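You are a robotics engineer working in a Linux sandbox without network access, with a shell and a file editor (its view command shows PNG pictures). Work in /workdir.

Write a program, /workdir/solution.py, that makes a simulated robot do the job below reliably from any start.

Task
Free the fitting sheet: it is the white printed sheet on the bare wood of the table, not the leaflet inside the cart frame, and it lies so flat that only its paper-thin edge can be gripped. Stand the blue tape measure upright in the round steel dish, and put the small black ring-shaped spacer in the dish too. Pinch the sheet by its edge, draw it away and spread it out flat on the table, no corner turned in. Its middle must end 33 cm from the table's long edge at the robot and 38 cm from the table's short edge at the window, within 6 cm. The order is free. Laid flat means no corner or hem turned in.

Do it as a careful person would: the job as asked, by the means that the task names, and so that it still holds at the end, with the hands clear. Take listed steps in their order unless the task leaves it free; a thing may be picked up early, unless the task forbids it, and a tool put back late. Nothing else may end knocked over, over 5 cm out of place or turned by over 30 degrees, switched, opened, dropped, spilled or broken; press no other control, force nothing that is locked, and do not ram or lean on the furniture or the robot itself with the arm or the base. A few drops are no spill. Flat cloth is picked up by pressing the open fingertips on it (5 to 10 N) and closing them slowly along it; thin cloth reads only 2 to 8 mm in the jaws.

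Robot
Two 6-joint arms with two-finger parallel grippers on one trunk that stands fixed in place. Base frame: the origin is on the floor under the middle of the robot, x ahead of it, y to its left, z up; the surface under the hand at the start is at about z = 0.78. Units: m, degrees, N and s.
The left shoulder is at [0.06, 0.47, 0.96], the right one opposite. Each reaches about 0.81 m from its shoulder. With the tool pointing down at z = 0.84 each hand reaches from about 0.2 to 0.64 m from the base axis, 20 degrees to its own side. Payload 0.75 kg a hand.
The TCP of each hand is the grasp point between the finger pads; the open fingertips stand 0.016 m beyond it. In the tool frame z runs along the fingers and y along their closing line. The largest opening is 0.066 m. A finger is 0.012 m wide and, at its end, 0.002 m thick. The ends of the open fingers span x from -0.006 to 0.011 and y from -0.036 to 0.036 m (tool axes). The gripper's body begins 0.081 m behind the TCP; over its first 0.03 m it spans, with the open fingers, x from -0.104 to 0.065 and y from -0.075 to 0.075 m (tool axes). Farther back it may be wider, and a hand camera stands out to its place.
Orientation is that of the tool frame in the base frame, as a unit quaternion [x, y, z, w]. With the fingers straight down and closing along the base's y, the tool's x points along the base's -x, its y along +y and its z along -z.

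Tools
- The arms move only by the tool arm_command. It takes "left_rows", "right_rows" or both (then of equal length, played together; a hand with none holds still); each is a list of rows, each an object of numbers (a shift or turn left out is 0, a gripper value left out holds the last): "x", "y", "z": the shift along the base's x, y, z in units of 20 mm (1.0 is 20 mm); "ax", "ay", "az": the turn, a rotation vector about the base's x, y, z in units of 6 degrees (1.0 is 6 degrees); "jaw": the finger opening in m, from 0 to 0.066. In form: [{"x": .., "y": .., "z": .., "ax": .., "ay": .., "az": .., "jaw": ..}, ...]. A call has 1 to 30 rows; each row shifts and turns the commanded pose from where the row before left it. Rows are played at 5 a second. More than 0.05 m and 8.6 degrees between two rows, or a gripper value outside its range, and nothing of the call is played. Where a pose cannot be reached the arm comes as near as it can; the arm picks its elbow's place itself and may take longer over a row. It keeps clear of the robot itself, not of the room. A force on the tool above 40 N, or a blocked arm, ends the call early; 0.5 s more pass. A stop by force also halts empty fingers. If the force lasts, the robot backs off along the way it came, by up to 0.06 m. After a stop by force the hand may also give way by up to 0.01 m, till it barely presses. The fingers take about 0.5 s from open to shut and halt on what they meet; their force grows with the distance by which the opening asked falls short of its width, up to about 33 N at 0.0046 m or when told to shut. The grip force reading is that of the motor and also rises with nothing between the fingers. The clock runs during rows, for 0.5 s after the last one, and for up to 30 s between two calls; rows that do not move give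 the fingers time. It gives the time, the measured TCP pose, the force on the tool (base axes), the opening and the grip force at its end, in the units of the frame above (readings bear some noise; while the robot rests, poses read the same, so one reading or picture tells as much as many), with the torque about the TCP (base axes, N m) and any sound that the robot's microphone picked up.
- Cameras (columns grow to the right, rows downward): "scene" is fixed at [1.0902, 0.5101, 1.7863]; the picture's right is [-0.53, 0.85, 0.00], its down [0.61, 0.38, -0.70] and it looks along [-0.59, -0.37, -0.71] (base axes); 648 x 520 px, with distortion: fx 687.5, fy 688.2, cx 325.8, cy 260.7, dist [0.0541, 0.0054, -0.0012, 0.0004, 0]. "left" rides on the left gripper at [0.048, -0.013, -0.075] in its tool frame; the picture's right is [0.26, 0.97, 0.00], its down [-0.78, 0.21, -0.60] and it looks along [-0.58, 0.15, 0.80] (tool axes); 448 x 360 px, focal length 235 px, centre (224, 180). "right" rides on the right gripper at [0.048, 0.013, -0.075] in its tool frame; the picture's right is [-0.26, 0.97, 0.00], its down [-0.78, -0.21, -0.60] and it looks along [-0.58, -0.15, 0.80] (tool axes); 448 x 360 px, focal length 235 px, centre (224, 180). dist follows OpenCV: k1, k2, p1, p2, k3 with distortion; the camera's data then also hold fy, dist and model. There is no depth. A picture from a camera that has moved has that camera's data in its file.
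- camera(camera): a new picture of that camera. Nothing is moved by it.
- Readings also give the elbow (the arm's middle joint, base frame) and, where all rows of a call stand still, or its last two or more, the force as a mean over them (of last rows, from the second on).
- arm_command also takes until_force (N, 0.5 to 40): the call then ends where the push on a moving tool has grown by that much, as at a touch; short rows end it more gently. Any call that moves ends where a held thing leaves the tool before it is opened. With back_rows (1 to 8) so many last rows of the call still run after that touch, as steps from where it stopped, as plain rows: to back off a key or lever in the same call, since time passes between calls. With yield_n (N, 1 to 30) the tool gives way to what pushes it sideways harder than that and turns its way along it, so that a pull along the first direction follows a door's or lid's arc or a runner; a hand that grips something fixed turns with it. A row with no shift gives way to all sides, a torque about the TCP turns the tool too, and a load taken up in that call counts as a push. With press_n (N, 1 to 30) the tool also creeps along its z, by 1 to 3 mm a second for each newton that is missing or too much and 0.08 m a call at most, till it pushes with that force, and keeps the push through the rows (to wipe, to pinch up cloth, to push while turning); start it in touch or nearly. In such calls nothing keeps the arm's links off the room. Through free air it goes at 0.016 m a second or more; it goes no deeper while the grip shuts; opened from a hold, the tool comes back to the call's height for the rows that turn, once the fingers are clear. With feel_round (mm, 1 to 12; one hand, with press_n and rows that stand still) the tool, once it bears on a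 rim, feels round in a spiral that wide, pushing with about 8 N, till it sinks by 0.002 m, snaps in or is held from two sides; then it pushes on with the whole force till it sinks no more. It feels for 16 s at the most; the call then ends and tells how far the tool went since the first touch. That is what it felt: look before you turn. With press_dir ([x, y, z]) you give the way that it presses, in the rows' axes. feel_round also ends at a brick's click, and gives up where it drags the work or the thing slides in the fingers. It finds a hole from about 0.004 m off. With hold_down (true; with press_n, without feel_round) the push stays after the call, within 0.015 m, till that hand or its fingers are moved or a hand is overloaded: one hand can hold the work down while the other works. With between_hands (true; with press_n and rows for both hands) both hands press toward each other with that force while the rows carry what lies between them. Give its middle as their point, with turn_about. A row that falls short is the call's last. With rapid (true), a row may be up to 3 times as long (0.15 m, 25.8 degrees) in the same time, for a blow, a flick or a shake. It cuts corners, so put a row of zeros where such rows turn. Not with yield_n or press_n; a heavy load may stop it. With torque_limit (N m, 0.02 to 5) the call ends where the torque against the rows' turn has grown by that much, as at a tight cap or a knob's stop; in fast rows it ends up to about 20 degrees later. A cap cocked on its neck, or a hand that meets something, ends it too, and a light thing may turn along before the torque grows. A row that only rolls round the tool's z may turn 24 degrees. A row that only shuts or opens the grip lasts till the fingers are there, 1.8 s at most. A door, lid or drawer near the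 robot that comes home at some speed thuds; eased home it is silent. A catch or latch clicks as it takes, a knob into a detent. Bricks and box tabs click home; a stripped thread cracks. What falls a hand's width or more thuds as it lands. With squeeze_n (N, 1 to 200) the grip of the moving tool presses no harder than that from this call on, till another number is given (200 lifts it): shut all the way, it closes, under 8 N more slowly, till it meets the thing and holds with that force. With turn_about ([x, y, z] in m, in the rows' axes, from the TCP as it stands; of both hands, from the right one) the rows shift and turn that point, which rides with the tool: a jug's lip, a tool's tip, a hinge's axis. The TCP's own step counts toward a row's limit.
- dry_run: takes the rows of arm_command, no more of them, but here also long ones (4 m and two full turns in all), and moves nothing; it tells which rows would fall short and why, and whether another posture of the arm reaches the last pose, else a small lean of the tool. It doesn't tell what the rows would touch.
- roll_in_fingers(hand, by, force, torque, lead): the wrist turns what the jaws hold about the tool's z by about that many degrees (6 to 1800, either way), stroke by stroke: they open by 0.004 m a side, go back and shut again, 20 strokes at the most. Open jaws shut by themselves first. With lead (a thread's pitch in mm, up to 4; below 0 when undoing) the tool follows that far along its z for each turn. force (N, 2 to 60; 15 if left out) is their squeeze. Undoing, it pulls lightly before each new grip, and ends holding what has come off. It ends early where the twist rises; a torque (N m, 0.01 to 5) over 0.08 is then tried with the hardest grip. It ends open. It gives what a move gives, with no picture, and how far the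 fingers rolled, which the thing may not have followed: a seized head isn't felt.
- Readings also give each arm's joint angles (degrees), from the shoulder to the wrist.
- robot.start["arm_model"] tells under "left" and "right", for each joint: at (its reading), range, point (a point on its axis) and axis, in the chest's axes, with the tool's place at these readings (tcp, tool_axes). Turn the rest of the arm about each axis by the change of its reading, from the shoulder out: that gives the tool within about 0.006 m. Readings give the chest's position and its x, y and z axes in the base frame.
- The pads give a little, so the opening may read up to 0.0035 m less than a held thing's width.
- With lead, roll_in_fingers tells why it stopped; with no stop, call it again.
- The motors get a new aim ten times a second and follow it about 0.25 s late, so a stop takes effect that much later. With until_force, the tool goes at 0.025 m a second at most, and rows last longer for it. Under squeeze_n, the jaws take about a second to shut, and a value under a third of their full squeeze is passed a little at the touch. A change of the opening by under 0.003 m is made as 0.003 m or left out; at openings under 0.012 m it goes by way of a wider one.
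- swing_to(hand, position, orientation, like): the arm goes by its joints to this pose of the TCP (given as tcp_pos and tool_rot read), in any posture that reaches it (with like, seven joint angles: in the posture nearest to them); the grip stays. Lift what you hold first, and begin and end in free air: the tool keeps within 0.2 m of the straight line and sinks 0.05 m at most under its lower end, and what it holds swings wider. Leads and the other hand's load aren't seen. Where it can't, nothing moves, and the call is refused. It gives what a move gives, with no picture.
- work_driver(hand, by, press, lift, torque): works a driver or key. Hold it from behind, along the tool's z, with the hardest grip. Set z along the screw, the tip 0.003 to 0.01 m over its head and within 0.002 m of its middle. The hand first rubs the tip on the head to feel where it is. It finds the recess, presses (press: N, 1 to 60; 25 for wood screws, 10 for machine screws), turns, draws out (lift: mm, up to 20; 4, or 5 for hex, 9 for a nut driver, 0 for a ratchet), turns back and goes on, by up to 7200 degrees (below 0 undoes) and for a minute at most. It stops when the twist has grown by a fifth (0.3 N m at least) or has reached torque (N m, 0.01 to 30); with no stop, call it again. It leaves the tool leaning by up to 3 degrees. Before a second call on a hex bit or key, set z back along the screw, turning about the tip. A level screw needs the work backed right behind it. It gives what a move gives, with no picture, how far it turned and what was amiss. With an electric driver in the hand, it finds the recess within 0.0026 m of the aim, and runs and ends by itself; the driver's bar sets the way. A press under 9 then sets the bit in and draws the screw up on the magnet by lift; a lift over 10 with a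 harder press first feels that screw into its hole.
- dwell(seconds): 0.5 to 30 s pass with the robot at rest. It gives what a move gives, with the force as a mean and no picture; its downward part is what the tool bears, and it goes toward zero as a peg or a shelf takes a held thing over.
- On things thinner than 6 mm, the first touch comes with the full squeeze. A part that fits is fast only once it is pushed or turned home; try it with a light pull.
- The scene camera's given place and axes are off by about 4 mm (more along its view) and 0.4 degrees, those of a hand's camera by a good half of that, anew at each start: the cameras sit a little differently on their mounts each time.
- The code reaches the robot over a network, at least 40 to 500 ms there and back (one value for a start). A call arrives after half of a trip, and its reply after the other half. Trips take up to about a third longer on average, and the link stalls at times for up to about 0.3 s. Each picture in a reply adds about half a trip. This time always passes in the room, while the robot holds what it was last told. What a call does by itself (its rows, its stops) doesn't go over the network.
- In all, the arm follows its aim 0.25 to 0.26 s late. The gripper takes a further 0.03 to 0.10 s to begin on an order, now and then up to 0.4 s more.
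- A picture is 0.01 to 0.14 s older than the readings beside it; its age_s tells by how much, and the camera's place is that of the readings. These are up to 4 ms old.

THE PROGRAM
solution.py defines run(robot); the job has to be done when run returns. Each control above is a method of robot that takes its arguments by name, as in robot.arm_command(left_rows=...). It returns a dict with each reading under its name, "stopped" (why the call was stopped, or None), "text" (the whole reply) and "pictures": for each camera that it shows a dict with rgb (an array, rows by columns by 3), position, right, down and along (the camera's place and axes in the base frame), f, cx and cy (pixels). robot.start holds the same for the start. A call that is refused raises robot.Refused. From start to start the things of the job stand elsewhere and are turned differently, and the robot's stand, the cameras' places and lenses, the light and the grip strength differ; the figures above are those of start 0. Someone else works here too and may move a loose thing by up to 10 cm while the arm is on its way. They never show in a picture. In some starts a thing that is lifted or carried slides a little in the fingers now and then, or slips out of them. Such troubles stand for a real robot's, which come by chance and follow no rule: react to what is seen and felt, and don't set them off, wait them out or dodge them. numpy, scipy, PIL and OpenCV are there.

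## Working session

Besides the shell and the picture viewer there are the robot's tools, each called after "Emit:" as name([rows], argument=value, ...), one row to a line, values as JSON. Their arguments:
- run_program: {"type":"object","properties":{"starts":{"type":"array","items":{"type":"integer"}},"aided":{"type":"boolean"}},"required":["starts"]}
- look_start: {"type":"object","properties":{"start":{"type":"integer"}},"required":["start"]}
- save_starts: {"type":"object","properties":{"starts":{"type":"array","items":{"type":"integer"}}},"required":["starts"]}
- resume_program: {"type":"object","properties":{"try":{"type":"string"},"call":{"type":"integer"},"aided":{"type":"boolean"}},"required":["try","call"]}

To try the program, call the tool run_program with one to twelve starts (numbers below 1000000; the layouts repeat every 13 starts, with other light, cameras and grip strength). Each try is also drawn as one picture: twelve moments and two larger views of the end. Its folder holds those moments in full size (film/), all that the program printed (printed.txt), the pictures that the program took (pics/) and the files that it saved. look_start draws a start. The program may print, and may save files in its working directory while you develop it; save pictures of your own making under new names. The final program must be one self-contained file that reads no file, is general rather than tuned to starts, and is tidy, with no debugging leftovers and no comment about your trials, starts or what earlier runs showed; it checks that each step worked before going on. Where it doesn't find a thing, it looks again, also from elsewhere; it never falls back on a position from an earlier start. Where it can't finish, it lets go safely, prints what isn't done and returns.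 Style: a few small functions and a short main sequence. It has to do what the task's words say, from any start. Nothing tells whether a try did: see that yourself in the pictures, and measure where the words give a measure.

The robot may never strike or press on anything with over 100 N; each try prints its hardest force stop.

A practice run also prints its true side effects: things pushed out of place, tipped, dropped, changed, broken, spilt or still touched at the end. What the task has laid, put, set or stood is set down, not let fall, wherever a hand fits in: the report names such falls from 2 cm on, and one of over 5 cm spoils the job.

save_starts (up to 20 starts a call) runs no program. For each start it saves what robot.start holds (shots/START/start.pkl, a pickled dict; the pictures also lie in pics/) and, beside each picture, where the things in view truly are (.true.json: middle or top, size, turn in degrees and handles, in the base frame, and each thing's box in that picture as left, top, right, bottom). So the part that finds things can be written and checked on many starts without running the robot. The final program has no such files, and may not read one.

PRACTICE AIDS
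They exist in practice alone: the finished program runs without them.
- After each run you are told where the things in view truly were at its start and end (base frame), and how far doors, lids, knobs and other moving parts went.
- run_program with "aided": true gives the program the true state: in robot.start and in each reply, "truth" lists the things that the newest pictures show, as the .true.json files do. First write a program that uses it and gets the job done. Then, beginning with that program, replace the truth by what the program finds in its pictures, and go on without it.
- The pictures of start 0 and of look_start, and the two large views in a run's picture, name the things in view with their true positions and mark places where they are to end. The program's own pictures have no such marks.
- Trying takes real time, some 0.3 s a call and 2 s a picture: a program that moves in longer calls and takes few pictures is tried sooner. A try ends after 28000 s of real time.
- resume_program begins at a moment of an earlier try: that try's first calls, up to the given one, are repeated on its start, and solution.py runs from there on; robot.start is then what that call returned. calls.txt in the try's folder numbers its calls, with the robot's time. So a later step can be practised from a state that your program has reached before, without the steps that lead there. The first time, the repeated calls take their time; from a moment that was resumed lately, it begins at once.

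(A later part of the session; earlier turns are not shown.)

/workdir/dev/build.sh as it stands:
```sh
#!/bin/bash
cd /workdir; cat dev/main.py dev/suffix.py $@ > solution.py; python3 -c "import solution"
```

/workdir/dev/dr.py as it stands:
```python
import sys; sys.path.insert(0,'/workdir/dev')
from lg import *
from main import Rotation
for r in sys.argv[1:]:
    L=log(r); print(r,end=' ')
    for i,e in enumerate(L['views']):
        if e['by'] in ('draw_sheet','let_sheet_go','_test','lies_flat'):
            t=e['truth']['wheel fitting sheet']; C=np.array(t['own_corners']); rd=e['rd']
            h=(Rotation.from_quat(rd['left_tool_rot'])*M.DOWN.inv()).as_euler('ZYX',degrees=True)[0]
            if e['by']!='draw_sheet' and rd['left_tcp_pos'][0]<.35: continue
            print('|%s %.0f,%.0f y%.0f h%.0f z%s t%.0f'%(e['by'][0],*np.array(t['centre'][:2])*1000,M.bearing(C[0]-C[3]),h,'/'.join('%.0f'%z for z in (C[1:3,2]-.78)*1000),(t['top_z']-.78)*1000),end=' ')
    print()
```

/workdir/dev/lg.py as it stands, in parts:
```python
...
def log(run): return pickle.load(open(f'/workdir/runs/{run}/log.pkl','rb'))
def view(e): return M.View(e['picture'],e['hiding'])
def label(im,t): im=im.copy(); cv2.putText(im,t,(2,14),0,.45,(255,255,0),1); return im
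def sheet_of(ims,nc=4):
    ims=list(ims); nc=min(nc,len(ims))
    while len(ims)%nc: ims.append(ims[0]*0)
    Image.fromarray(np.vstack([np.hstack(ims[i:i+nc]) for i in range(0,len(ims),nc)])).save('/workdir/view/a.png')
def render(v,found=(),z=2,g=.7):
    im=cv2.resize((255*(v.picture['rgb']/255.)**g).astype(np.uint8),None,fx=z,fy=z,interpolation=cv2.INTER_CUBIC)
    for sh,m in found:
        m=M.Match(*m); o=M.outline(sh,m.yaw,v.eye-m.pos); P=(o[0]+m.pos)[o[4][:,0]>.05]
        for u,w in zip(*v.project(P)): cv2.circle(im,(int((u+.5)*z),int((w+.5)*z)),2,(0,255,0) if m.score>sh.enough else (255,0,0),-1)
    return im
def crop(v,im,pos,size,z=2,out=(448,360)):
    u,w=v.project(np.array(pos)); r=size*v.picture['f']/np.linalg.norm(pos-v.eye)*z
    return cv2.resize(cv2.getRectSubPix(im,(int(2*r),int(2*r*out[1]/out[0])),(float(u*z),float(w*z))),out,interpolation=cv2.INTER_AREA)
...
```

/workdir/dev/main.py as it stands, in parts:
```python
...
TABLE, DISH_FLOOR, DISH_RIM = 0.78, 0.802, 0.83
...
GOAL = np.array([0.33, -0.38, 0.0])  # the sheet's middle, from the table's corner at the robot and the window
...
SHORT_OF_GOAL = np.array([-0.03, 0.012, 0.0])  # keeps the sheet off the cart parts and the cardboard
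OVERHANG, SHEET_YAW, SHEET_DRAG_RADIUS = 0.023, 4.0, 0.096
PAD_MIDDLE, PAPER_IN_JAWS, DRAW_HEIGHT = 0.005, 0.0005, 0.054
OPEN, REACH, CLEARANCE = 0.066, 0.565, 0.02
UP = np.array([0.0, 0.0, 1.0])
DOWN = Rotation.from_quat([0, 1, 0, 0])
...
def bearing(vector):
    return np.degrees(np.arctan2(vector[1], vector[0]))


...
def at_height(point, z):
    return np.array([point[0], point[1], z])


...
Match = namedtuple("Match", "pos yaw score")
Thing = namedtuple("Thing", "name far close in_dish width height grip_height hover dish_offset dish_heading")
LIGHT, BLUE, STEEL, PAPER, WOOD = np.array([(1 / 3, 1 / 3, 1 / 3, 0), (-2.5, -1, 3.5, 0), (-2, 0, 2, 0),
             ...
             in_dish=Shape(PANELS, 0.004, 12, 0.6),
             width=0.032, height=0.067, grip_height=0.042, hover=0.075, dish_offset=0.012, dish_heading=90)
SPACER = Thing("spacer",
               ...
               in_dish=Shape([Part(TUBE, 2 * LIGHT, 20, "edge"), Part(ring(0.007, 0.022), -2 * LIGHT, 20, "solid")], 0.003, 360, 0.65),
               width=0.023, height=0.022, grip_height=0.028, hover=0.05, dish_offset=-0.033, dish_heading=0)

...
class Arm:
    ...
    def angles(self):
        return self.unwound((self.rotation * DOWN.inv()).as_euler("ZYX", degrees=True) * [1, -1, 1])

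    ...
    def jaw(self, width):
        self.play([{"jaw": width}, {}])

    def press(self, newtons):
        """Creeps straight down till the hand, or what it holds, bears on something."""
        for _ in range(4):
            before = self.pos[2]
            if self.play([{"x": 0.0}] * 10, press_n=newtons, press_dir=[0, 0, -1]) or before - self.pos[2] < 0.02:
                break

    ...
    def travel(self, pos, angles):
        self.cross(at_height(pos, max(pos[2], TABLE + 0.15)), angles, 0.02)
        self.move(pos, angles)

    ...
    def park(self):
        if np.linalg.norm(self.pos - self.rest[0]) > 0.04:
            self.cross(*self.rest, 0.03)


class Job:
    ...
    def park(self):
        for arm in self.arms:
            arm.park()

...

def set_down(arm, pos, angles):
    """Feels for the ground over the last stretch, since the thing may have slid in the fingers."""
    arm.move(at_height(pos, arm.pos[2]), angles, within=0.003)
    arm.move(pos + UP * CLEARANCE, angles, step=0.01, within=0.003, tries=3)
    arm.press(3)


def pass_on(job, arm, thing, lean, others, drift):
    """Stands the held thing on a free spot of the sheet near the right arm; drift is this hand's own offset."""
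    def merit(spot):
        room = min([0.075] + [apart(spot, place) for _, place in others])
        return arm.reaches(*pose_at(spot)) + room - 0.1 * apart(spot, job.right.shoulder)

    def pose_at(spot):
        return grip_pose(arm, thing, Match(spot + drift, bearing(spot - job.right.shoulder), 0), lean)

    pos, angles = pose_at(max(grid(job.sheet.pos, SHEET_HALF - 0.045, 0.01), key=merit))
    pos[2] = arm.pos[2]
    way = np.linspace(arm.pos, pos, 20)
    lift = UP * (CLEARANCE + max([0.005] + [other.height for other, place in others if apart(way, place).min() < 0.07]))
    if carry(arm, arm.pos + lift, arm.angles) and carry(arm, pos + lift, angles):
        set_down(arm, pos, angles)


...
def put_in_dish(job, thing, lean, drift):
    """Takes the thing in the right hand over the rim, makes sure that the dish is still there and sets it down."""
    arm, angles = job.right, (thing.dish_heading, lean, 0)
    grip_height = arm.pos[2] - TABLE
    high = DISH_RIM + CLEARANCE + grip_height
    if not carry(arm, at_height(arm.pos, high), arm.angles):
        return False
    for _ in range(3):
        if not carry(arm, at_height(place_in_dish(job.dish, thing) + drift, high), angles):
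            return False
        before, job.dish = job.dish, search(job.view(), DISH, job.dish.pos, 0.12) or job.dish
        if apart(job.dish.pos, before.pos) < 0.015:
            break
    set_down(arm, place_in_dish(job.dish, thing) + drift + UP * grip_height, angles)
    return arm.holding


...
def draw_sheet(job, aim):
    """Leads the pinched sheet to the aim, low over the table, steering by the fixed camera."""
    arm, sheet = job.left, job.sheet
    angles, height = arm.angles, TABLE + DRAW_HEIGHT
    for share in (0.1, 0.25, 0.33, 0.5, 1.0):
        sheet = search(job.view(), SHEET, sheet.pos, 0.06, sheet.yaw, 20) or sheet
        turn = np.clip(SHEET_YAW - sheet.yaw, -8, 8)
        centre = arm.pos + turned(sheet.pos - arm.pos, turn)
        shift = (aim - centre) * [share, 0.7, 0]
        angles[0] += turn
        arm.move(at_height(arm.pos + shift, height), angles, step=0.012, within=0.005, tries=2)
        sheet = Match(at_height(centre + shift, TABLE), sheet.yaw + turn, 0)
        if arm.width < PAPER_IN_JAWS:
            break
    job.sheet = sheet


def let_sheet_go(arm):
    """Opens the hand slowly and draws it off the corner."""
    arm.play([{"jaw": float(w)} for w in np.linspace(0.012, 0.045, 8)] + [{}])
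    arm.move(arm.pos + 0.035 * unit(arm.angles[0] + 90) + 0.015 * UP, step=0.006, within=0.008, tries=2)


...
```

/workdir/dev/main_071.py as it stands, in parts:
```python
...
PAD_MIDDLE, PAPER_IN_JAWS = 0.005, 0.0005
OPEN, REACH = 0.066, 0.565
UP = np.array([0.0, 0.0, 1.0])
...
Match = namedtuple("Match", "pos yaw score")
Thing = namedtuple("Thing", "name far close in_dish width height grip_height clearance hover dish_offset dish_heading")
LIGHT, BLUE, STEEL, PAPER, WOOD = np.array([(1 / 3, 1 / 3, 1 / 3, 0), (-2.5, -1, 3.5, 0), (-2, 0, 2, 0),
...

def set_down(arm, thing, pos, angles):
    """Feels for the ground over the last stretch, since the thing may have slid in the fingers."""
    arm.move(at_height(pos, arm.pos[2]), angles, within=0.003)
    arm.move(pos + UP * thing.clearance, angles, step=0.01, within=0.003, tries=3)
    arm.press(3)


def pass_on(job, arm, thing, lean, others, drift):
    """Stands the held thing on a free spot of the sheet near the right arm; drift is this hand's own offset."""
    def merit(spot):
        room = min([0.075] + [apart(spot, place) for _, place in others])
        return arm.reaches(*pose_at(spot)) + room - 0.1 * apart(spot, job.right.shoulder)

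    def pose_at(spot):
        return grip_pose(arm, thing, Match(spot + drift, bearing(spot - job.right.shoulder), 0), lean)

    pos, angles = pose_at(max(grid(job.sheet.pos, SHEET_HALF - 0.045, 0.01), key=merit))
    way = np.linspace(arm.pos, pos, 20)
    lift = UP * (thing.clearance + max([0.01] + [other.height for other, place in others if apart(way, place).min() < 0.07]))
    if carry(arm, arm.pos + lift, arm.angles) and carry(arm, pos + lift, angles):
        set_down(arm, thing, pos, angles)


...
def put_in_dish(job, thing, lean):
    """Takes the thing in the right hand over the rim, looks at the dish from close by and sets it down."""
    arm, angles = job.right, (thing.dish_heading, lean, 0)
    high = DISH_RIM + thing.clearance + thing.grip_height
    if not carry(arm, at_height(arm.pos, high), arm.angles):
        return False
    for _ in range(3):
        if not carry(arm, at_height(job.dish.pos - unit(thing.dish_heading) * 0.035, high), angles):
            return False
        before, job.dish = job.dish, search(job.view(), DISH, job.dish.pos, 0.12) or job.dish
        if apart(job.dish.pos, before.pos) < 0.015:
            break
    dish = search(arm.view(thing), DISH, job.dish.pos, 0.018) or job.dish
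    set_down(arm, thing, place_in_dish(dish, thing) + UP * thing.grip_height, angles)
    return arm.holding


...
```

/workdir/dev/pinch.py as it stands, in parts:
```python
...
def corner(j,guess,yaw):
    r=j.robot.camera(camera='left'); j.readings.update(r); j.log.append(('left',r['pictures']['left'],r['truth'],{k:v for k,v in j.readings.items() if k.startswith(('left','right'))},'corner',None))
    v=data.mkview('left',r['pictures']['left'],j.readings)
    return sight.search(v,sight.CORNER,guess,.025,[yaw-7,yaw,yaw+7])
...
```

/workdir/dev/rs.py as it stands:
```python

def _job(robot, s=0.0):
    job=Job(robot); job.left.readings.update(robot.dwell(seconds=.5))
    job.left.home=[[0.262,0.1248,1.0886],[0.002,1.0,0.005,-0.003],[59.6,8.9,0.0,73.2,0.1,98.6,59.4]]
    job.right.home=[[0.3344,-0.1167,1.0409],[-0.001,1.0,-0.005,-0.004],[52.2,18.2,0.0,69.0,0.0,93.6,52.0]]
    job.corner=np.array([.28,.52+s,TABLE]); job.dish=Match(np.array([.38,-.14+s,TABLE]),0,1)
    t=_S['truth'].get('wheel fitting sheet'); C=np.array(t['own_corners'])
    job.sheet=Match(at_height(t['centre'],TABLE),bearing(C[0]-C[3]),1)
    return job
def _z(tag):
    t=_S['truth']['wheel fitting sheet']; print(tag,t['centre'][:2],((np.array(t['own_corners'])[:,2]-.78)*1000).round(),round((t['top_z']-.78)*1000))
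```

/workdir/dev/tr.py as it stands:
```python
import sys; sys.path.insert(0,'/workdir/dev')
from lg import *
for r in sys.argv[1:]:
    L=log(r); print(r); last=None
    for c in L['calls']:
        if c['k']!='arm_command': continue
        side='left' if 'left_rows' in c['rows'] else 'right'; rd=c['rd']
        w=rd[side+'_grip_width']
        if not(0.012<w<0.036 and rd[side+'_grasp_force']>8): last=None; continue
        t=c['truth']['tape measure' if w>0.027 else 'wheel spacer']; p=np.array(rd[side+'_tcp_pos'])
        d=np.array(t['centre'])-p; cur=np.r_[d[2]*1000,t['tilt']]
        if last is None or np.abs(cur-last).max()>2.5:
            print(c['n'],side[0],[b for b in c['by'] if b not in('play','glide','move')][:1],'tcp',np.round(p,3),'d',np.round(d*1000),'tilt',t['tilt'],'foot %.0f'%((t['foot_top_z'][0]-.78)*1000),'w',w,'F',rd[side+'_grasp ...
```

```bash
cd /workdir && python3 dev/dr.py 074_start1005; python3 - <<'E'
import sys; sys.path.insert(0,'/workdir/dev')
from lg import *
ims=[]
for r,sel in (('074_start1005',None),):
    L=log(r)
    for i,e in enumerate(L['views']):
        v=view(e); t=e['truth']['wheel fitting sheet']
        ims.append(label(crop(v,render(v,g=1.3),np.array(t['centre']),.22,out=(480,385)),'%d top %.0f'%(i,(t['top_z']-.78)*1000)))
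sheet_of(ims,4)
L=log('073_start1005')
for c in L['calls']:
    t=c['truth']['wheel fitting sheet']
    if t and c['n']>160 and c['k']=='arm_command': print(c['n'],c['by'][1][:5],round((t['top_z']-.78)*1000),end='; ')
E
```

```text
074_start1005 |d 372,196 y0 h28 z5/48 t48 |d 387,186 y-2 h32 z13/47 t47 |d 427,178 y-6 h38 z27/50 t50 |d 480,184 y-5 h46 z38/48 t48 |d 564,222 y17 h53 z23/45 t45 |_ 581,195 y10 h-90 z0/0 t10 
161 glide 10; 162 jaw 10; 163 glide 10; 164 glide 10; 165 glide 10; 167 jaw 10; 169 jaw 10; 171 glide 10; 173 jaw 10; 174 glide 10; 175 glide 10; 177 jaw 10; 178 glide 10; 179 glide 10; 180 glide 10; 181 press 10; 182 slide 10; 183 slide 10; 184 glide 9; 185 glide 9; 186 glide 9; 187 glide 9; 189 jaw 9; 190 glide 9; 191 glide 9; 192 glide 9; 194 jaw 9; 195 glide 9; 196 glide 9; 197 glide 9; 198 glide 9; 201 glide 9; 202 glide 9; 203 glide 9; 205 glide 10; 207 glide 10; 208 glide 10; 209 glide 10; 210 pinch 11; 212 pinch 30; 214 glide 30; 216 pinch 41; 217 pinch 48; 218 glide 48; 219 glide 42; 221 glide 39; 222 glide 41; 224 glide 41; 226 glide 38; 228 glide 38; 230 glide 36; 231 let_s 16; 232 glide 13; 233 glide 13; 234 glide 13; 235 glide 13; 237 jaw 13; 238 glide 13; 239 glide 13; 241 glide 13; 
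```

View /workdir/view/a.png

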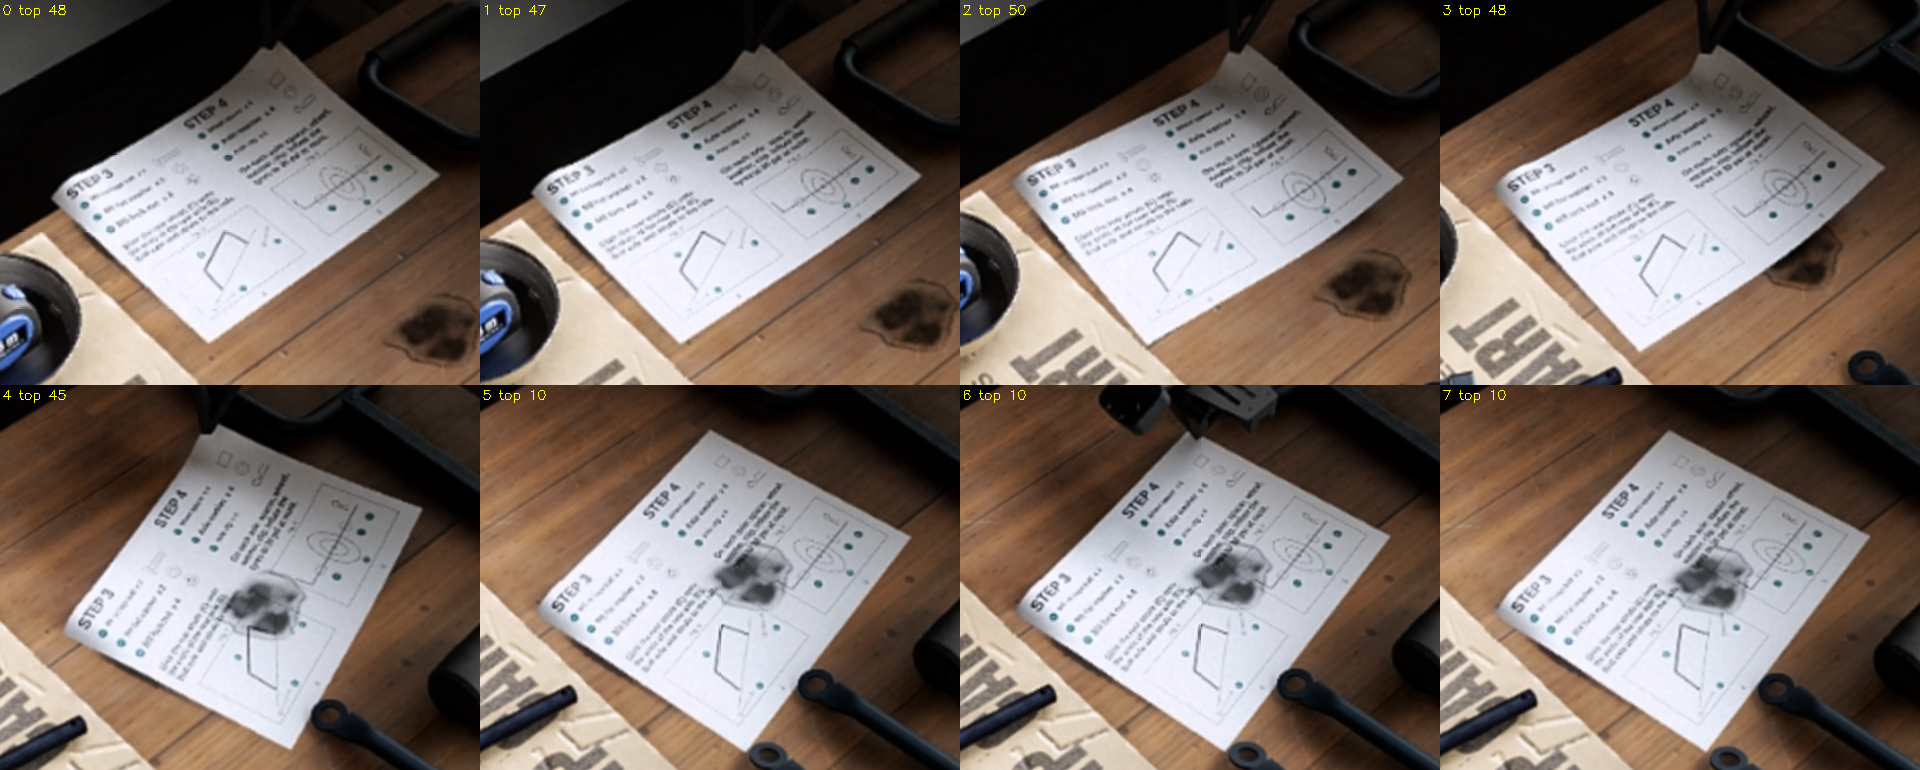

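```bash
cd /workdir && cat > dev/t29.py <<'E'
import sys; sys.path.insert(0,'/workdir/dev')
from lg import *
for r in sys.argv[1:]:
    L=log(r); last=None
    for c in L['calls']:
        t=c['truth']['wheel fitting sheet']
        if not t or c['k']!='arm_command': continue
        if 'slide_sheet' in c['by']: break
        C=np.array(t['own_corners']); cur=np.r_[C.ravel(),t['top_z']]
        side='left' if 'left_rows' in c['rows'] else 'right'
        if last is not None and np.abs(cur-last).max()>.0035: print(r,c['n'],side[0],[b for b in c['by'] if b not in('play','glide','move','g')][:2],'moved %.0f'%(np.abs(cur-last).max()*1000),'top %.0f'%((t['top_z']-.78)*1000),np.round(c['rd'][side+'_tcp_pos'],3),c['rd'][side+'_grip_width'])
        if last is None or np.abs(cur-last).max()>.0035: last=cur
E
python3 dev/t29.py $(ls runs | grep -E '^07[123]')
```

```text
071_start110 59 l ['carry'] moved 9 top 0 [0.364 0.175 0.846] 0.0317
071_start111 131 l ['carry'] moved 4 top 0 [0.45  0.152 0.843] 0.0316
071_start111 161 l ['carry'] moved 7 top 0 [0.412 0.105 0.846] 0.0315
071_start116 169 l ['press', 'set_down'] moved 13 top 0 [0.341 0.031 0.806] 0.0212
072_start104 97 r ['carry'] moved 4 top 0 [0.345 0.04  0.863] 0.0319
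072_start110 59 l ['carry'] moved 7 top 0 [0.366 0.174 0.831] 0.0324
072_start111 136 r ['carry'] moved 5 top 0 [0.346 0.006 0.859] 0.0318
072_start113 50 r ['jaw', 'grasp'] moved 20 top 20 [0.349 0.032 0.798] 0.0214
072_start113 51 r ['carry'] moved 20 top 0 [0.346 0.03  0.842] 0.0214
072_start116 102 l ['carry'] moved 7 top 0 [0.447 0.159 0.809] 0.0215
072_start116 109 l ['press', 'set_down'] moved 11 top 0 [0.339 0.03  0.804] 0.0212
073_start1001 28 r ['jaw', 'grasp'] moved 45 top 0 [0.377 0.066 0.798] 0.0215
073_start1002 72 l ['carry'] moved 10 top 0 [0.482 0.16  0.807] 0.0213
073_start1002 82 l ['press', 'set_down'] moved 11 top 0 [0.345 0.031 0.804] 0.0213
073_start1005 117 l ['carry'] moved 4 top 0 [0.428 0.138 0.863] 0.0315
073_start1005 120 l ['carry'] moved 38 top 16 [0.356 0.08  0.863] 0.0315
073_start1005 121 l ['carry'] moved 4 top 17 [0.354 0.078 0.863] 0.0315
073_start1005 122 l ['set_down'] moved 13 top 20 [0.346 0.073 0.863] 0.0315
073_start1005 126 l ['set_down'] moved 8 top 22 [0.355 0.073 0.863] 0.0315
073_start1005 127 l ['set_down'] moved 14 top 23 [0.354 0.071 0.862] 0.0315
073_start1005 148 r ['jaw', 'grasp'] moved 5 top 23 [0.358 0.091 0.81 ] 0.0326
073_start1005 149 r ['carry'] moved 59 top 10 [0.356 0.088 0.846] 0.0322
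```

```bash
cd /workdir && python3 dev/tr.py 073_start1005; grep -n ' see .*tape' runs/073_start1005/events.txt | head -20; python3 - <<'E'
import sys; sys.path.insert(0,'/workdir/dev')
from lg import *
from main import Rotation
hd=lambda c,s='left':np.round((Rotation.from_quat(c['rd'][s+'_tool_rot'])*M.DOWN.inv()).as_euler('ZYX',degrees=True),1)
L=log('073_start1005')
for c in L['calls'][112:130]:
    if c['k']=='arm_command' and 'left_rows' in c['rows']:
        t=c['truth']['tape measure']; print(c['n'],[b for b in c['by'] if b not in('play','glide','move','g')][:1],np.round(c['rd']['left_tcp_pos'],3),hd(c),t['centre'],t['yaw'],t['tilt'],t['foot_top_z'],c['rd']['left_contact_force'])
E
```

```text
073_start1005
33 l ['jaw'] tcp [0.468 0.057 0.817] d [  3.   2. -26.] tilt 0 foot 0 w 0.0227 F 32.8
68 r ['jaw'] tcp [0.349 0.078 0.801] d [ -1.   1. -10.] tilt 0 foot 0 w 0.0214 F 33.4
114 l ['jaw'] tcp [0.49  0.202 0.833] d [ -5.   2. -19.] tilt 1 foot 0 w 0.0326 F 32.6
117 l ['carry'] tcp [0.428 0.138 0.863] d [ -2.  11. -49.] tilt 3 foot 0 w 0.0315 F 32.7
148 r ['jaw'] tcp [0.358 0.091 0.81 ] d [0. 2. 4.] tilt 0 foot 0 w 0.0326 F 33.1
151 r ['carry'] tcp [0.377 0.004 0.895] d [1. 1. 4.] tilt 3 foot 84 w 0.0322 F 32.2
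158 r ['press'] tcp [ 0.392 -0.095  0.832] d [2. 1. 4.] tilt 0 foot 22 w 0.032 F 31.7
3:5 6 see 2 tape measure [0.485, 0.211] 75 0.85 
12:15 17 see 8 tape measure [0.485, 0.211] 75 0.85 
28:49 57 see 16 tape measure [0.485, 0.211] 75 0.85 
55:96 112 see 28 tape measure [0.485, 0.211] 74 0.85 
57:101 121 see 29 tape measure@close [0.491, 0.192, 0.794] -108 0.78 
58:107 126 see 30 tape measure@close [0.492, 0.191, 0.795] -104 0.77 
61:110 130 see 31 tape measure@close [0.492, 0.193, 0.793] -103 0.76 
62:112 132 see 32 tape measure@close [0.491, 0.199, 0.793] -108 0.75 
70:136 161 see 35 tape measure [0.35, 0.103] 65 0.81 
72:141 169 see 36 tape measure@close [0.355, 0.095, 0.782] 67 0.79 
75:144 172 see 37 tape measure@close [0.353, 0.087, 0.777] 62 0.71 
76:146 174 see 38 tape measure@close [0.361, 0.093, 0.77] 55 0.8 
85:166 204 see 40 tape measure@dish [0.392, -0.1] 94 0.9 
94:170 207 see 42 tape measure@dish [0.393, -0.1] 94 0.9 
113 ['grasp'] [0.49  0.202 0.835] [-107.1  -19.7   -0.4] [0.485, 0.204, 0.814] 78.0 1 [0.78, 0.847] [0.1, 1.3, 4.8]
114 ['jaw'] [0.49  0.202 0.833] [-107.3  -19.8   -0.5] [0.485, 0.204, 0.814] 77.0 1 [0.78, 0.848] [-12.6, 5.8, 2.3]
115 ['carry'] [0.483 0.204 0.837] [-106.4  -19.5   -3.1] [0.479, 0.207, 0.817] 77.0 3 [0.782, 0.852] [-5.1, 1.9, -9.4]
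116 ['carry'] [0.489 0.202 0.852] [-107.1  -19.8   -1. ] [0.485, 0.204, 0.832] 77.0 1 [0.798, 0.866] [-0.1, 0.8, -11.6]
117 ['carry'] [0.428 0.138 0.863] [-112.4  -19.8    0.6] [0.426, 0.149, 0.814] 69.0 3 [0.78, 0.849] [11.1, -5.6, -0.2]
118 ['carry'] [0.423 0.138 0.863] [-112.3  -20.     0.6] [0.421, 0.149, 0.814] 69.0 3 [0.78, 0.849] [14.8, -10.3, -0.1]
119 ['carry'] [0.421 0.137 0.863] [-112.4  -20.1    0.7] [0.419, 0.149, 0.814] 69.0 3 [0.78, 0.849] [9.4, -4.8, 1.4]
120 ['carry'] [0.356 0.08  0.863] [-116.   -20.2    0.3] [0.356, 0.094, 0.814] 65.0 3 [0.78, 0.849] [12.8, -7.4, 7.4]
121 ['carry'] [0.354 0.078 0.863] [-116.4  -19.8    0.6] [0.354, 0.092, 0.814] 65.0 2 [0.78, 0.849] [7.7, 0.3, 8.3]
122 ['set_down'] [0.346 0.073 0.863] [-1.172e+02 -2.030e+01 -1.000e-01] [0.346, 0.088, 0.814] 64.0 3 [0.78, 0.849] [-6.8, 12.3, 5.7]
123 ['set_down'] [0.347 0.073 0.863] [-117.2  -20.2   -0.2] [0.347, 0.088, 0.814] 64.0 3 [0.78, 0.849] [-8.6, 12.2, 7.4]
124 ['set_down'] [0.348 0.074 0.863] [-1.168e+02 -2.020e+01 -1.000e-01] [0.348, 0.088, 0.814] 64.0 3 [0.78, 0.849] [-11.5, 12.0, 7.5]
125 ['set_down'] [0.349 0.074 0.863] [-116.7  -20.2   -0.4] [0.348, 0.088, 0.814] 64.0 3 [0.78, 0.849] [-13.9, 11.1, 8.0]
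126 ['set_down'] [0.355 0.073 0.863] [-116.7  -20.5    0.6] [0.354, 0.087, 0.814] 64.0 2 [0.78, 0.848] [-6.8, 3.0, 17.9]
127 ['set_down'] [0.354 0.071 0.862] [-116.8  -20.8    1.1] [0.354, 0.084, 0.814] 64.0 2 [0.78, 0.848] [0.6, -3.3, 27.8]
128 ['set_down'] [0.353 0.07  0.862] [-117.   -20.8    1.5] [0.353, 0.084, 0.814] 64.0 1 [0.78, 0.847] [5.1, -8.6, 34.0]
129 ['press'] [0.352 0.083 0.862] [-116.5  -18.7   -0.9] [0.352, 0.098, 0.814] 65.0 2 [0.78, 0.848] [-4.0, 2.8, 7.3]
130 ['jaw'] [0.351 0.086 0.857] [-116.5  -17.9   -1.6] [0.353, 0.098, 0.814] 65.0 0 [0.78, 0.847] [-2.7, 3.0, 2.8]
```

```bash
cd /workdir && cat > dev/t30.py <<'E'
import sys,os; sys.path.insert(0,'/workdir/dev')
from lg import *
from main import Rotation
for r in sys.argv[1:]:
    L=log(r)
    if 'calls' not in L: continue
    last=None
    for c in L['calls']:
        if c['k']!='arm_command': continue
        if not any(b in('carry','set_down') for b in c['by']) and c['by'][1:3]!=['jaw','grasp']: last=None; continue
        side='left' if 'left_rows' in c['rows'] else 'right'; rd=c['rd']; w=rd[side+'_grip_width']
        if not .012<w<.036: last=None; continue
        t=c['truth']['tape measure' if w>0.027 else 'wheel spacer']; p=np.array(rd[side+'_tcp_pos'])
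        cur=np.r_[(t['centre'][2]-p[2])*1000,t['tilt']]
        if last is not None and (abs(cur[0]-last[0])>4.5 or abs(cur[1]-last[1])>6): print(r,c['n'],side[0],t['name'][:1],[b for b in c['by'] if b not in('play','glide','move')][:1],last.round(),cur.round(),'foot %.0f'%((t['foot_top_z'][0]-.78)*1000),w,rd[side+'_grasp_force'])
        last=cur
E
python3 dev/t30.py $(ls runs | grep -E '^0(6|7)')
```

```text
062_start11 72 l t ['carry'] [-15.   8.] [-19.  11.] foot 6 0.032 29.3
062_start11 73 l t ['carry'] [-19.  11.] [-24.  12.] foot -1 0.032 28.7
069_start114 140 l t ['carry'] [-10.   0.] [-32.   1.] foot 2 0.0317 29.7
069_start114 187 r t ['carry'] [-11.   3.] [-18.   4.] foot 74 0.0317 29.6
071_start111 161 l t ['carry'] [-17.   1.] [-33.   1.] foot 0 0.0315 32.7
071_start113 91 l t ['carry'] [-12.   1.] [-35.   1.] foot 0 0.0328 0.4
071_start114 188 l t ['carry'] [-7.  1.] [-11.   5.] foot 38 0.0317 30.0
071_start114 190 l t ['carry'] [-11.   5.] [-16.   9.] foot 20 0.0317 29.9
071_start114 191 l t ['carry'] [-16.   9.] [-24.  16.] foot 8 0.0317 30.0
071_start114 215 r t ['carry'] [-9.  1.] [-59.   2.] foot 1 0.0323 0.0
071_start116 66 r w ['carry'] [-14.   1.] [-88.   0.] foot 0 0.022 0.2
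071_start116 93 r t ['carry'] [-14.   3.] [-89.   4.] foot 1 0.0328 0.1
073_start1003 38 l t ['carry'] [-12.   1.] [-16.   2.] foot 37 0.0315 33.1
073_start1003 41 l t ['carry'] [-15.   5.] [-22.   7.] foot 7 0.0315 32.8
073_start1005 117 l t ['carry'] [-20.   1.] [-49.   3.] foot 0 0.0315 32.7
```

```bash
cd /workdir/dev && cat > r1.py <<'E'
def _test(robot):
    job=_job(robot,.05); job.park(); job.view(); _z('free')
    for d,f in ((.03,5),(.01,10)):
        c=np.array(_S['truth']['wheel fitting sheet']['own_corners'][2])
        job.left.jaw(0.0); job.left.travel(at_height(c+[d,-d,0],TABLE+.045),(-90,0,0)); job.left.press(f); job.view(); _z('pressed'); job.park(); job.view(); _z('after')
E
./build.sh dev/rs.py dev/r1.py
```

```text
(no output)
```

Emit:
resume_program(try="073_start1005", call=233, aided=true)

```text
start 1005: the program ran to its end; ended at 330 s after 26 calls; force stops 0; side effects: none; picture: runs/075_start1005/film.png
truly, at the start (base frame, m): tape measure middle [0.485, 0.204, 0.814], turned 78.0 degrees; parts dish top [0.38, -0.09, 0.802], turned 90.0 degrees; wheel spacer middle [0.473, 0.061, 0.791], turned 145.0 degrees; wheel fitting sheet middle [0.415, 0.185, 0.78], its own corners [[0.533, 0.051, 0.78], [0.513, 0.334, 0.78], [0.297, 0.319, 0.78], [0.317, 0.036, 0.78]], 100% lying open; assembly table right end top [0.61, 0.19, 0.78], turned 90.0 degrees; steel parts dish middle [0.38, -0.09, 0.809], turned 90.0 degrees; lock nut middle [0.512, -0.168, 0.849], turned 90.0 degrees
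truly, at the end (base frame, m): tape measure middle [0.394, -0.093, 0.836], turned 93.0 degrees; wheel spacer middle [0.347, -0.091, 0.813], turned 69.0 degrees; wheel fitting sheet middle [0.578, 0.216, 0.781], its own corners [[0.699, 0.085, 0.78], [0.671, 0.368, 0.78], [0.458, 0.345, 0.791], [0.484, 0.066, 0.78]], 100% lying open; assembly table right end top [0.61, 0.19, 0.78], turned 90.0 degrees; steel parts dish middle [0.38, -0.09, 0.809], turned 90.0 degrees; lock nut middle [0.512, -0.168, 0.849], turned 90.0 degrees
free [0.586, 0.207] [ 0.  0. 13.  0.] 13
pressed [0.587, 0.207] [ 0.  0. 11.  0.] 11
after [0.583, 0.21] [ 0.  0. 13.  0.] 13
pressed [0.584, 0.21] [0. 1. 0. 0.] 15
after [0.578, 0.216] [ 0.  0. 11.  0.] 11
 stops 0
```

```bash
cd /workdir/dev && python3 - <<'E'
s=open('main.py').read()
def rep(a,b,n=1):
    global s
    assert s.count(a)==n,(a,s.count(a))
    s=s.replace(a,b)
rep('''        angles[0] += turn
''','''        angles += [turn, 0, max(DRAW_ROLL - angles[2], -6)]
''')
rep('PAD_MIDDLE, PAPER_IN_JAWS, DRAW_HEIGHT = 0.005, 0.0005, 0.054','PAD_MIDDLE, PAPER_IN_JAWS, DRAW_HEIGHT, DRAW_ROLL = 0.005, 0.0005, 0.048, -46.0')
# clearance per thing
rep('''OPEN, REACH, CLEARANCE = 0.066, 0.565, 0.02''','''OPEN, REACH = 0.066, 0.565''')
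rep('grip_height hover','grip_height clearance hover')
rep('grip_height=0.042,','grip_height=0.042, clearance=0.032,'); rep('grip_height=0.028,','grip_height=0.028, clearance=0.02,')
rep('def set_down(arm, pos, angles):','def set_down(arm, thing, pos, angles):')
rep('        set_down(arm, pos','        set_down(arm, thing, pos'); rep('set_down(arm, place','set_down(arm, thing, place')
rep('pos + UP * CLEARANCE, angles, step=0.01, within=0.003, tries=3','pos + UP * thing.clearance, angles, step=0.01, within=0.003, tries=2')
rep('UP * (CLEARANCE + max([0.005]','UP * (thing.clearance + max([0.01]')
rep('DISH_RIM + CLEARANCE','DISH_RIM + thing.clearance')
open('main.py','w').write(s)
E
cat > r1.py <<'E'
def _test(robot):
    job=_job(robot,0); s=round((_S['truth']['steel parts dish']['centre'][1]+.14)/.05)*.05 if 'steel parts dish' in _S['truth'] else 0; job.corner[1]+=s
    draw_sheet(job,job.corner+GOAL+SHORT_OF_GOAL); _z('drawn'); print(job.left.angles.round()); let_sheet_go(job.left); job.park(); job.view(); _z('free')
E
./build.sh dev/rs.py dev/r1.py; grep -h '>draw_sheet' ../runs/073_start1003/events.txt ../runs/072_start104/events.txt
```

```text
206 216 >draw_sheet
168 194 >draw_sheet
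```

Emit:
resume_program(try="073_start1005", call=218, aided=true)

```text
start 1005: the program ran to its end; ended at 292 s after 17 calls; force stops 0; side effects: none; picture: runs/076_start1005/film.png
truly, at the start (base frame, m): tape measure middle [0.485, 0.204, 0.814], turned 78.0 degrees; parts dish top [0.38, -0.09, 0.802], turned 90.0 degrees; wheel spacer middle [0.473, 0.061, 0.791], turned 145.0 degrees; wheel fitting sheet middle [0.415, 0.185, 0.78], its own corners [[0.533, 0.051, 0.78], [0.513, 0.334, 0.78], [0.297, 0.319, 0.78], [0.317, 0.036, 0.78]], 100% lying open; assembly table right end top [0.61, 0.19, 0.78], turned 90.0 degrees; steel parts dish middle [0.38, -0.09, 0.809], turned 90.0 degrees; lock nut middle [0.512, -0.168, 0.849], turned 90.0 degrees
truly, at the end (base frame, m): tape measure middle [0.394, -0.093, 0.836], turned 93.0 degrees; wheel spacer middle [0.347, -0.091, 0.813], turned 69.0 degrees; wheel fitting sheet middle [0.577, 0.182, 0.781], its own corners [[0.693, 0.047, 0.78], [0.676, 0.331, 0.78], [0.46, 0.317, 0.78], [0.478, 0.036, 0.78]], 100% lying open; assembly table right end top [0.61, 0.19, 0.78], turned 90.0 degrees; steel parts dish middle [0.38, -0.09, 0.809], turned 90.0 degrees; lock nut middle [0.512, -0.168, 0.849], turned 90.0 degrees
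drawn [0.577, 0.182] [ 0. 10. 43.  0.] 43
[ 36.   0. -46.]
free [0.577, 0.182] [0. 0. 0. 0.] 10
dra stops 0
```

```bash
cd /workdir/dev && ./build.sh && cat > sm.py <<'E'
import sys; sys.path.insert(0,'/workdir/dev')
from lg import *
for r in sys.argv[1:]:
    L=log(r); T=L['calls'][-1]['truth']; t=T['wheel fitting sheet']; C=np.array(t['own_corners']); d=np.array(T['steel parts dish']['centre'])
    s=round((L['calls'][8]['truth']['wheel fitting sheet']['centre'][1]-.135)/.05)*.05
    print(r,'sheet off %.0f yaw %.0f z%s top %.0f'%(np.hypot(t['centre'][0]-.61,t['centre'][1]-.14-s)*1000,M.bearing(C[0]-C[3]),((C[:,2]-.78)*1000).round().astype(int).tolist(),(t['top_z']-.78)*1000),
      *[(n[:1],((np.array(T[n]['centre'])-d)[:2]*1000).round().astype(int).tolist(),T[n]['tilt']) for n in ('tape measure','wheel spacer')])
E
```

```text
(no output)
```

Emit:
run_program(starts=[1001,1007,1008,1009,1010,1011,1012,1013], aided=true)

```text
start 1001: the program ran to its end; ended at 951 s after 701 calls; force stops 4, the hardest at 47 N; side effects: tape measure tipped; picture: runs/077_start1001/film.png
truly, at the start (base frame, m): tape measure middle [0.447, 0.099, 0.814], turned -138.0 degrees; parts dish top [0.38, -0.14, 0.802], turned 90.0 degrees; wheel spacer middle [0.373, 0.06, 0.791], turned -141.0 degrees; wheel fitting sheet middle [0.415, 0.135, 0.78], its own corners [[0.533, 0.001, 0.78], [0.513, 0.284, 0.78], [0.297, 0.269, 0.78], [0.317, -0.014, 0.78]], 100% lying open; assembly table right end top [0.61, 0.14, 0.78], turned 90.0 degrees; steel parts dish middle [0.38, -0.14, 0.809], turned 90.0 degrees; lock nut middle [0.513, -0.218, 0.849], turned 90.0 degrees
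truly, at the end (base frame, m): tape measure middle [0.514, 0.134, 0.796], turned -170.0 degrees; parts dish top [0.38, -0.14, 0.802], turned 90.0 degrees; wheel spacer middle [0.34, -0.142, 0.813], turned 158.0 degrees; wheel fitting sheet middle [0.087, 0.256, 0.041], its own corners [[0.123, 0.092, 0.09], [-0.082, 0.277, 0.027], [0.021, 0.376, 0.006], [0.257, 0.257, 0.062]], 93% lying open; assembly table right end top [0.61, 0.14, 0.78], turned 90.0 degrees; steel parts dish middle [0.38, -0.14, 0.809], turned 90.0 degrees; lock nut middle [0.513, -0.218, 0.849], turned 90.0 degrees; lock nut middle [0.333, -0.542, 0.849], turned 90.0 degrees
Not done: the tape measure is not seen standing in the dish.
Not done: the sheet is not seen flat at its place.
dri+ hov+ gra+ set put+ see+ sto+ dri+ hov+ gra- hov hov hov hov hov hov hov+ gra- hov hov hov hov hov hov hov hov hov+ gra- hov hov hov hov hov hov hov+ gra- hov hov hov+ gra- hov hov hov hov hov hov hov hov hov sto+ see+ see- sur+ sli sur+ sli sur+ sli sur+ sli sur+ sli sur+ sli sur+ sli sur+ sli bri- stops 4

start 1007: the program ran to its end; ended at 246 s after 212 calls; force stops 0; side effects: none; picture: runs/077_start1007/film.png
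truly, at the start (base frame, m): tape measure middle [0.367, 0.173, 0.814], turned 39.0 degrees; parts dish top [0.38, -0.14, 0.802], turned 90.0 degrees; wheel spacer middle [0.377, 0.079, 0.791], turned 33.0 degrees; wheel fitting sheet middle [0.415, 0.135, 0.78], its own corners [[0.533, 0.001, 0.78], [0.513, 0.284, 0.78], [0.297, 0.269, 0.78], [0.317, -0.014, 0.78]], 100% lying open; assembly table right end top [0.61, 0.14, 0.78], turned 90.0 degrees; steel parts dish middle [0.38, -0.14, 0.809], turned 90.0 degrees; lock nut middle [0.513, -0.218, 0.849], turned 90.0 degrees
truly, at the end (base frame, m): tape measure middle [0.382, -0.144, 0.836], turned -92.0 degrees; parts dish top [0.373, -0.143, 0.802], turned 92.0 degrees; wheel spacer middle [0.328, -0.147, 0.813], turned -23.0 degrees; wheel fitting sheet middle [0.578, 0.154, 0.78], its own corners [[0.695, 0.02, 0.78], [0.675, 0.303, 0.78], [0.46, 0.288, 0.78], [0.48, 0.005, 0.78]], 100% lying open; assembly table right end top [0.61, 0.14, 0.78], turned 90.0 degrees; steel parts dish middle [0.373, -0.143, 0.809], turned 92.0 degrees; lock nut middle [0.513, -0.218, 0.849], turned 90.0 degrees
dri+ hov+ gra+ set put+ see+ sto+ dri+ hov+ gra+ set pas hov+ gra+ set put+ see+ sto+ see+ see+ sur+ sli sur+ bri+ sco+ pin+ dra lie+ stops 0

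start 1008: the program ran to its end; ended at 258 s after 224 calls; force stops 0; side effects: none; picture: runs/077_start1008/film.png
truly, at the start (base frame, m): tape measure middle [0.456, 0.156, 0.814], turned 43.0 degrees; parts dish top [0.38, -0.14, 0.802], turned 90.0 degrees; wheel spacer middle [0.474, 0.057, 0.791], turned -69.0 degrees; wheel fitting sheet middle [0.415, 0.135, 0.78], its own corners [[0.533, 0.001, 0.78], [0.513, 0.284, 0.78], [0.297, 0.269, 0.78], [0.317, -0.014, 0.78]], 100% lying open; assembly table right end top [0.61, 0.14, 0.78], turned 90.0 degrees; steel parts dish middle [0.38, -0.14, 0.809], turned 90.0 degrees; lock nut middle [0.512, -0.218, 0.849], turned 90.0 degrees; tow handle middle [0.763, 0.4, 0.793], turned 90.0 degrees
truly, at the end (base frame, m): tape measure middle [0.396, -0.137, 0.836], turned -93.0 degrees; parts dish top [0.38, -0.14, 0.802], turned 90.0 degrees; wheel spacer middle [0.344, -0.142, 0.813], turned -137.0 degrees; wheel fitting sheet middle [0.577, 0.136, 0.78], its own corners [[0.69, -0.002, 0.78], [0.68, 0.282, 0.78], [0.464, 0.274, 0.78], [0.474, -0.01, 0.78]], 100% lying open; assembly table right end top [0.61, 0.14, 0.78], turned 90.0 degrees; steel parts dish middle [0.38, -0.14, 0.809], turned 90.0 degrees; lock nut middle [0.512, -0.218, 0.849], turned 90.0 degrees
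dri+ hov+ gra+ set pas hov+ gra+ set put+ see+ sto+ dri+ hov+ gra+ set pas hov+ gra+ set put+ see+ sto+ see+ see+ sur+ sli sur+ bri+ sco+ pin+ dra lie+ stops 0

start 1009: the program ran to its end; ended at 209 s after 189 calls; force stops 0; side effects: none; picture: runs/077_start1009/film.png
truly, at the start (base frame, m): tape measure middle [0.332, 0.044, 0.814], turned -81.0 degrees; parts dish top [0.38, -0.19, 0.802], turned 90.0 degrees; wheel spacer middle [0.429, 0.102, 0.791], turned 131.0 degrees; wheel fitting sheet middle [0.415, 0.085, 0.78], its own corners [[0.533, -0.049, 0.78], [0.513, 0.234, 0.78], [0.297, 0.219, 0.78], [0.317, -0.064, 0.78]], 100% lying open; assembly table right end top [0.61, 0.09, 0.78], turned 90.0 degrees; steel parts dish middle [0.38, -0.19, 0.809], turned 90.0 degrees; lock nut middle [0.512, -0.268, 0.849], turned 90.0 degrees; tow handle middle [0.763, 0.35, 0.793], turned 90.0 degrees
truly, at the end (base frame, m): tape measure middle [0.394, -0.189, 0.836], turned -92.0 degrees; parts dish top [0.38, -0.19, 0.802], turned 90.0 degrees; wheel spacer middle [0.349, -0.191, 0.813], turned 57.0 degrees; wheel fitting sheet middle [0.578, 0.102, 0.78], its own corners [[0.697, -0.032, 0.78], [0.675, 0.251, 0.78], [0.46, 0.235, 0.78], [0.481, -0.048, 0.78]], 100% lying open; assembly table right end top [0.61, 0.09, 0.78], turned 90.0 degrees; steel parts dish middle [0.38, -0.19, 0.809], turned 90.0 degrees; lock nut middle [0.512, -0.268, 0.849], turned 90.0 degrees
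dri+ hov+ gra+ set put+ see+ sto+ dri+ hov+ gra+ set pas hov+ gra+ set put+ see+ sto+ see+ see+ sur+ sli sur+ bri+ sco+ pin+ dra lie+ stops 0

start 1010: the program ran to its end; ended at 267 s after 237 calls; force stops 0; side effects: none; picture: runs/077_start1010/film.png
truly, at the start (base frame, m): tape measure middle [0.349, 0.246, 0.814], turned -165.0 degrees; parts dish top [0.38, -0.14, 0.802], turned 90.0 degrees; wheel spacer middle [0.364, 0.129, 0.791], turned -128.0 degrees; wheel fitting sheet middle [0.415, 0.135, 0.78], its own corners [[0.533, 0.001, 0.78], [0.513, 0.284, 0.78], [0.297, 0.269, 0.78], [0.317, -0.014, 0.78]], 100% lying open; assembly table right end top [0.61, 0.14, 0.78], turned 90.0 degrees; steel parts dish middle [0.38, -0.14, 0.809], turned 90.0 degrees; lock nut middle [0.512, -0.218, 0.849], turned 90.0 degrees; tow handle middle [0.763, 0.4, 0.793], turned 90.0 degrees
truly, at the end (base frame, m): tape measure middle [0.39, -0.132, 0.836], turned 95.0 degrees; wheel spacer middle [0.341, -0.14, 0.813], turned 169.0 degrees; wheel fitting sheet middle [0.583, 0.16, 0.78], its own corners [[0.703, 0.027, 0.78], [0.679, 0.31, 0.78], [0.464, 0.292, 0.78], [0.487, 0.009, 0.78]], 100% lying open; assembly table right end top [0.61, 0.14, 0.78], turned 90.0 degrees; steel parts dish middle [0.38, -0.14, 0.809], turned 90.0 degrees; lock nut middle [0.512, -0.218, 0.849], turned 90.0 degrees; lock nut middle [0.333, -0.542, 0.849], turned 90.0 degrees
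dri+ hov+ gra+ set pas hov+ gra+ set put+ see+ sto+ dri+ hov+ gra+ set pas hov+ gra+ set put+ see+ sto+ see+ see+ sur+ sli sur+ bri+ sco+ pin+ dra lie+ stops 0

start 1011: the program ran to its end; ended at 260 s after 216 calls; force stops 0; side effects: none; picture: runs/077_start1011/film.png
truly, at the start (base frame, m): tape measure middle [0.307, 0.281, 0.814], turned 45.0 degrees; parts dish top [0.38, -0.09, 0.802], turned 90.0 degrees; wheel spacer middle [0.513, 0.054, 0.791], turned 73.0 degrees; wheel fitting sheet middle [0.415, 0.185, 0.78], its own corners [[0.533, 0.051, 0.78], [0.513, 0.334, 0.78], [0.297, 0.319, 0.78], [0.317, 0.036, 0.78]], 100% lying open; assembly table right end top [0.61, 0.19, 0.78], turned 90.0 degrees; steel parts dish middle [0.38, -0.09, 0.809], turned 90.0 degrees; lock nut middle [0.512, -0.168, 0.849], turned 90.0 degrees
truly, at the end (base frame, m): tape measure middle [0.395, -0.094, 0.836], turned -88.0 degrees; wheel spacer middle [0.348, -0.088, 0.813], turned -8.0 degrees; wheel fitting sheet middle [0.586, 0.203, 0.78], its own corners [[0.705, 0.069, 0.78], [0.683, 0.353, 0.78], [0.468, 0.337, 0.78], [0.489, 0.053, 0.78]], 100% lying open; assembly table right end top [0.61, 0.19, 0.78], turned 90.0 degrees; steel parts dish middle [0.38, -0.09, 0.809], turned 90.0 degrees; lock nut middle [0.512, -0.168, 0.849], turned 90.0 degrees
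dri+ hov+ gra+ set pas hov+ gra+ set put+ see+ sto+ dri+ hov+ gra+ set pas hov+ gra+ set put+ see+ sto+ see+ see+ sur+ sli sur+ bri+ sco+ pin+ dra lie+ stops 0

start 1012: the program ran to its end; ended at 227 s after 209 calls; force stops 0; side effects: none; picture: runs/077_start1012/film.png
truly, at the start (base frame, m): tape measure middle [0.435, 0.221, 0.814], turned 177.0 degrees; parts dish top [0.38, -0.14, 0.802], turned 90.0 degrees; wheel spacer middle [0.332, 0.072, 0.791], turned 63.0 degrees; wheel fitting sheet middle [0.415, 0.135, 0.78], its own corners [[0.533, 0.001, 0.78], [0.513, 0.284, 0.78], [0.297, 0.269, 0.78], [0.317, -0.014, 0.78]], 100% lying open; assembly table right end top [0.61, 0.14, 0.78], turned 90.0 degrees; steel parts dish middle [0.38, -0.14, 0.809], turned 90.0 degrees; lock nut middle [0.512, -0.218, 0.849], turned 90.0 degrees; tow handle middle [0.763, 0.4, 0.793], turned 90.0 degrees
truly, at the end (base frame, m): tape measure middle [0.391, -0.136, 0.836], turned 92.0 degrees; wheel spacer middle [0.343, -0.136, 0.813], turned -1.0 degrees; wheel fitting sheet middle [0.586, 0.152, 0.78], its own corners [[0.705, 0.018, 0.78], [0.684, 0.301, 0.78], [0.468, 0.285, 0.78], [0.489, 0.002, 0.78]], 100% lying open; assembly table right end top [0.61, 0.14, 0.78], turned 90.0 degrees; steel parts dish middle [0.38, -0.14, 0.809], turned 90.0 degrees; lock nut middle [0.512, -0.218, 0.849], turned 90.0 degrees
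dri+ hov+ gra+ set put+ see+ sto+ dri+ hov+ gra+ set pas hov+ gra+ set put+ see+ sto+ see+ see+ sur+ sli sur+ bri+ sco+ pin+ dra lie+ stops 0

start 1013: the program ran to its end; ended at 280 s after 227 calls; force stops 0; side effects: none; picture: runs/077_start1013/film.png
truly, at the start (base frame, m): tape measure middle [0.423, 0.082, 0.814], turned -57.0 degrees; parts dish top [0.38, -0.14, 0.802], turned 90.0 degrees; wheel spacer middle [0.459, 0.16, 0.791], turned 158.0 degrees; wheel fitting sheet middle [0.415, 0.135, 0.78], its own corners [[0.533, 0.001, 0.78], [0.513, 0.284, 0.78], [0.297, 0.269, 0.78], [0.317, -0.014, 0.78]], 100% lying open; assembly table right end top [0.61, 0.14, 0.78], turned 90.0 degrees; steel parts dish middle [0.38, -0.14, 0.809], turned 90.0 degrees; lock nut middle [0.512, -0.218, 0.849], turned 90.0 degrees; tow handle middle [0.763, 0.4, 0.793], turned 90.0 degrees
truly, at the end (base frame, m): tape measure middle [0.394, -0.136, 0.836], turned -86.0 degrees; wheel spacer middle [0.342, -0.141, 0.813], turned 84.0 degrees; wheel fitting sheet middle [0.58, 0.149, 0.78], its own corners [[0.696, 0.015, 0.78], [0.679, 0.298, 0.78], [0.463, 0.284, 0.78], [0.481, 0.001, 0.78]], 100% lying open; assembly table right end top [0.61, 0.14, 0.78], turned 90.0 degrees; steel parts dish middle [0.38, -0.14, 0.809], turned 90.0 degrees; lock nut middle [0.512, -0.218, 0.849], turned 90.0 degrees
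dri+ hov+ gra+ set pas hov+ gra+ set put+ see+ sto+ dri+ hov+ gra+ set pas hov+ gra+ set put+ see+ sto+ see+ see+ sur+ sli sur+ bri+ sco+ pin+ dra lie+ stops 0
```

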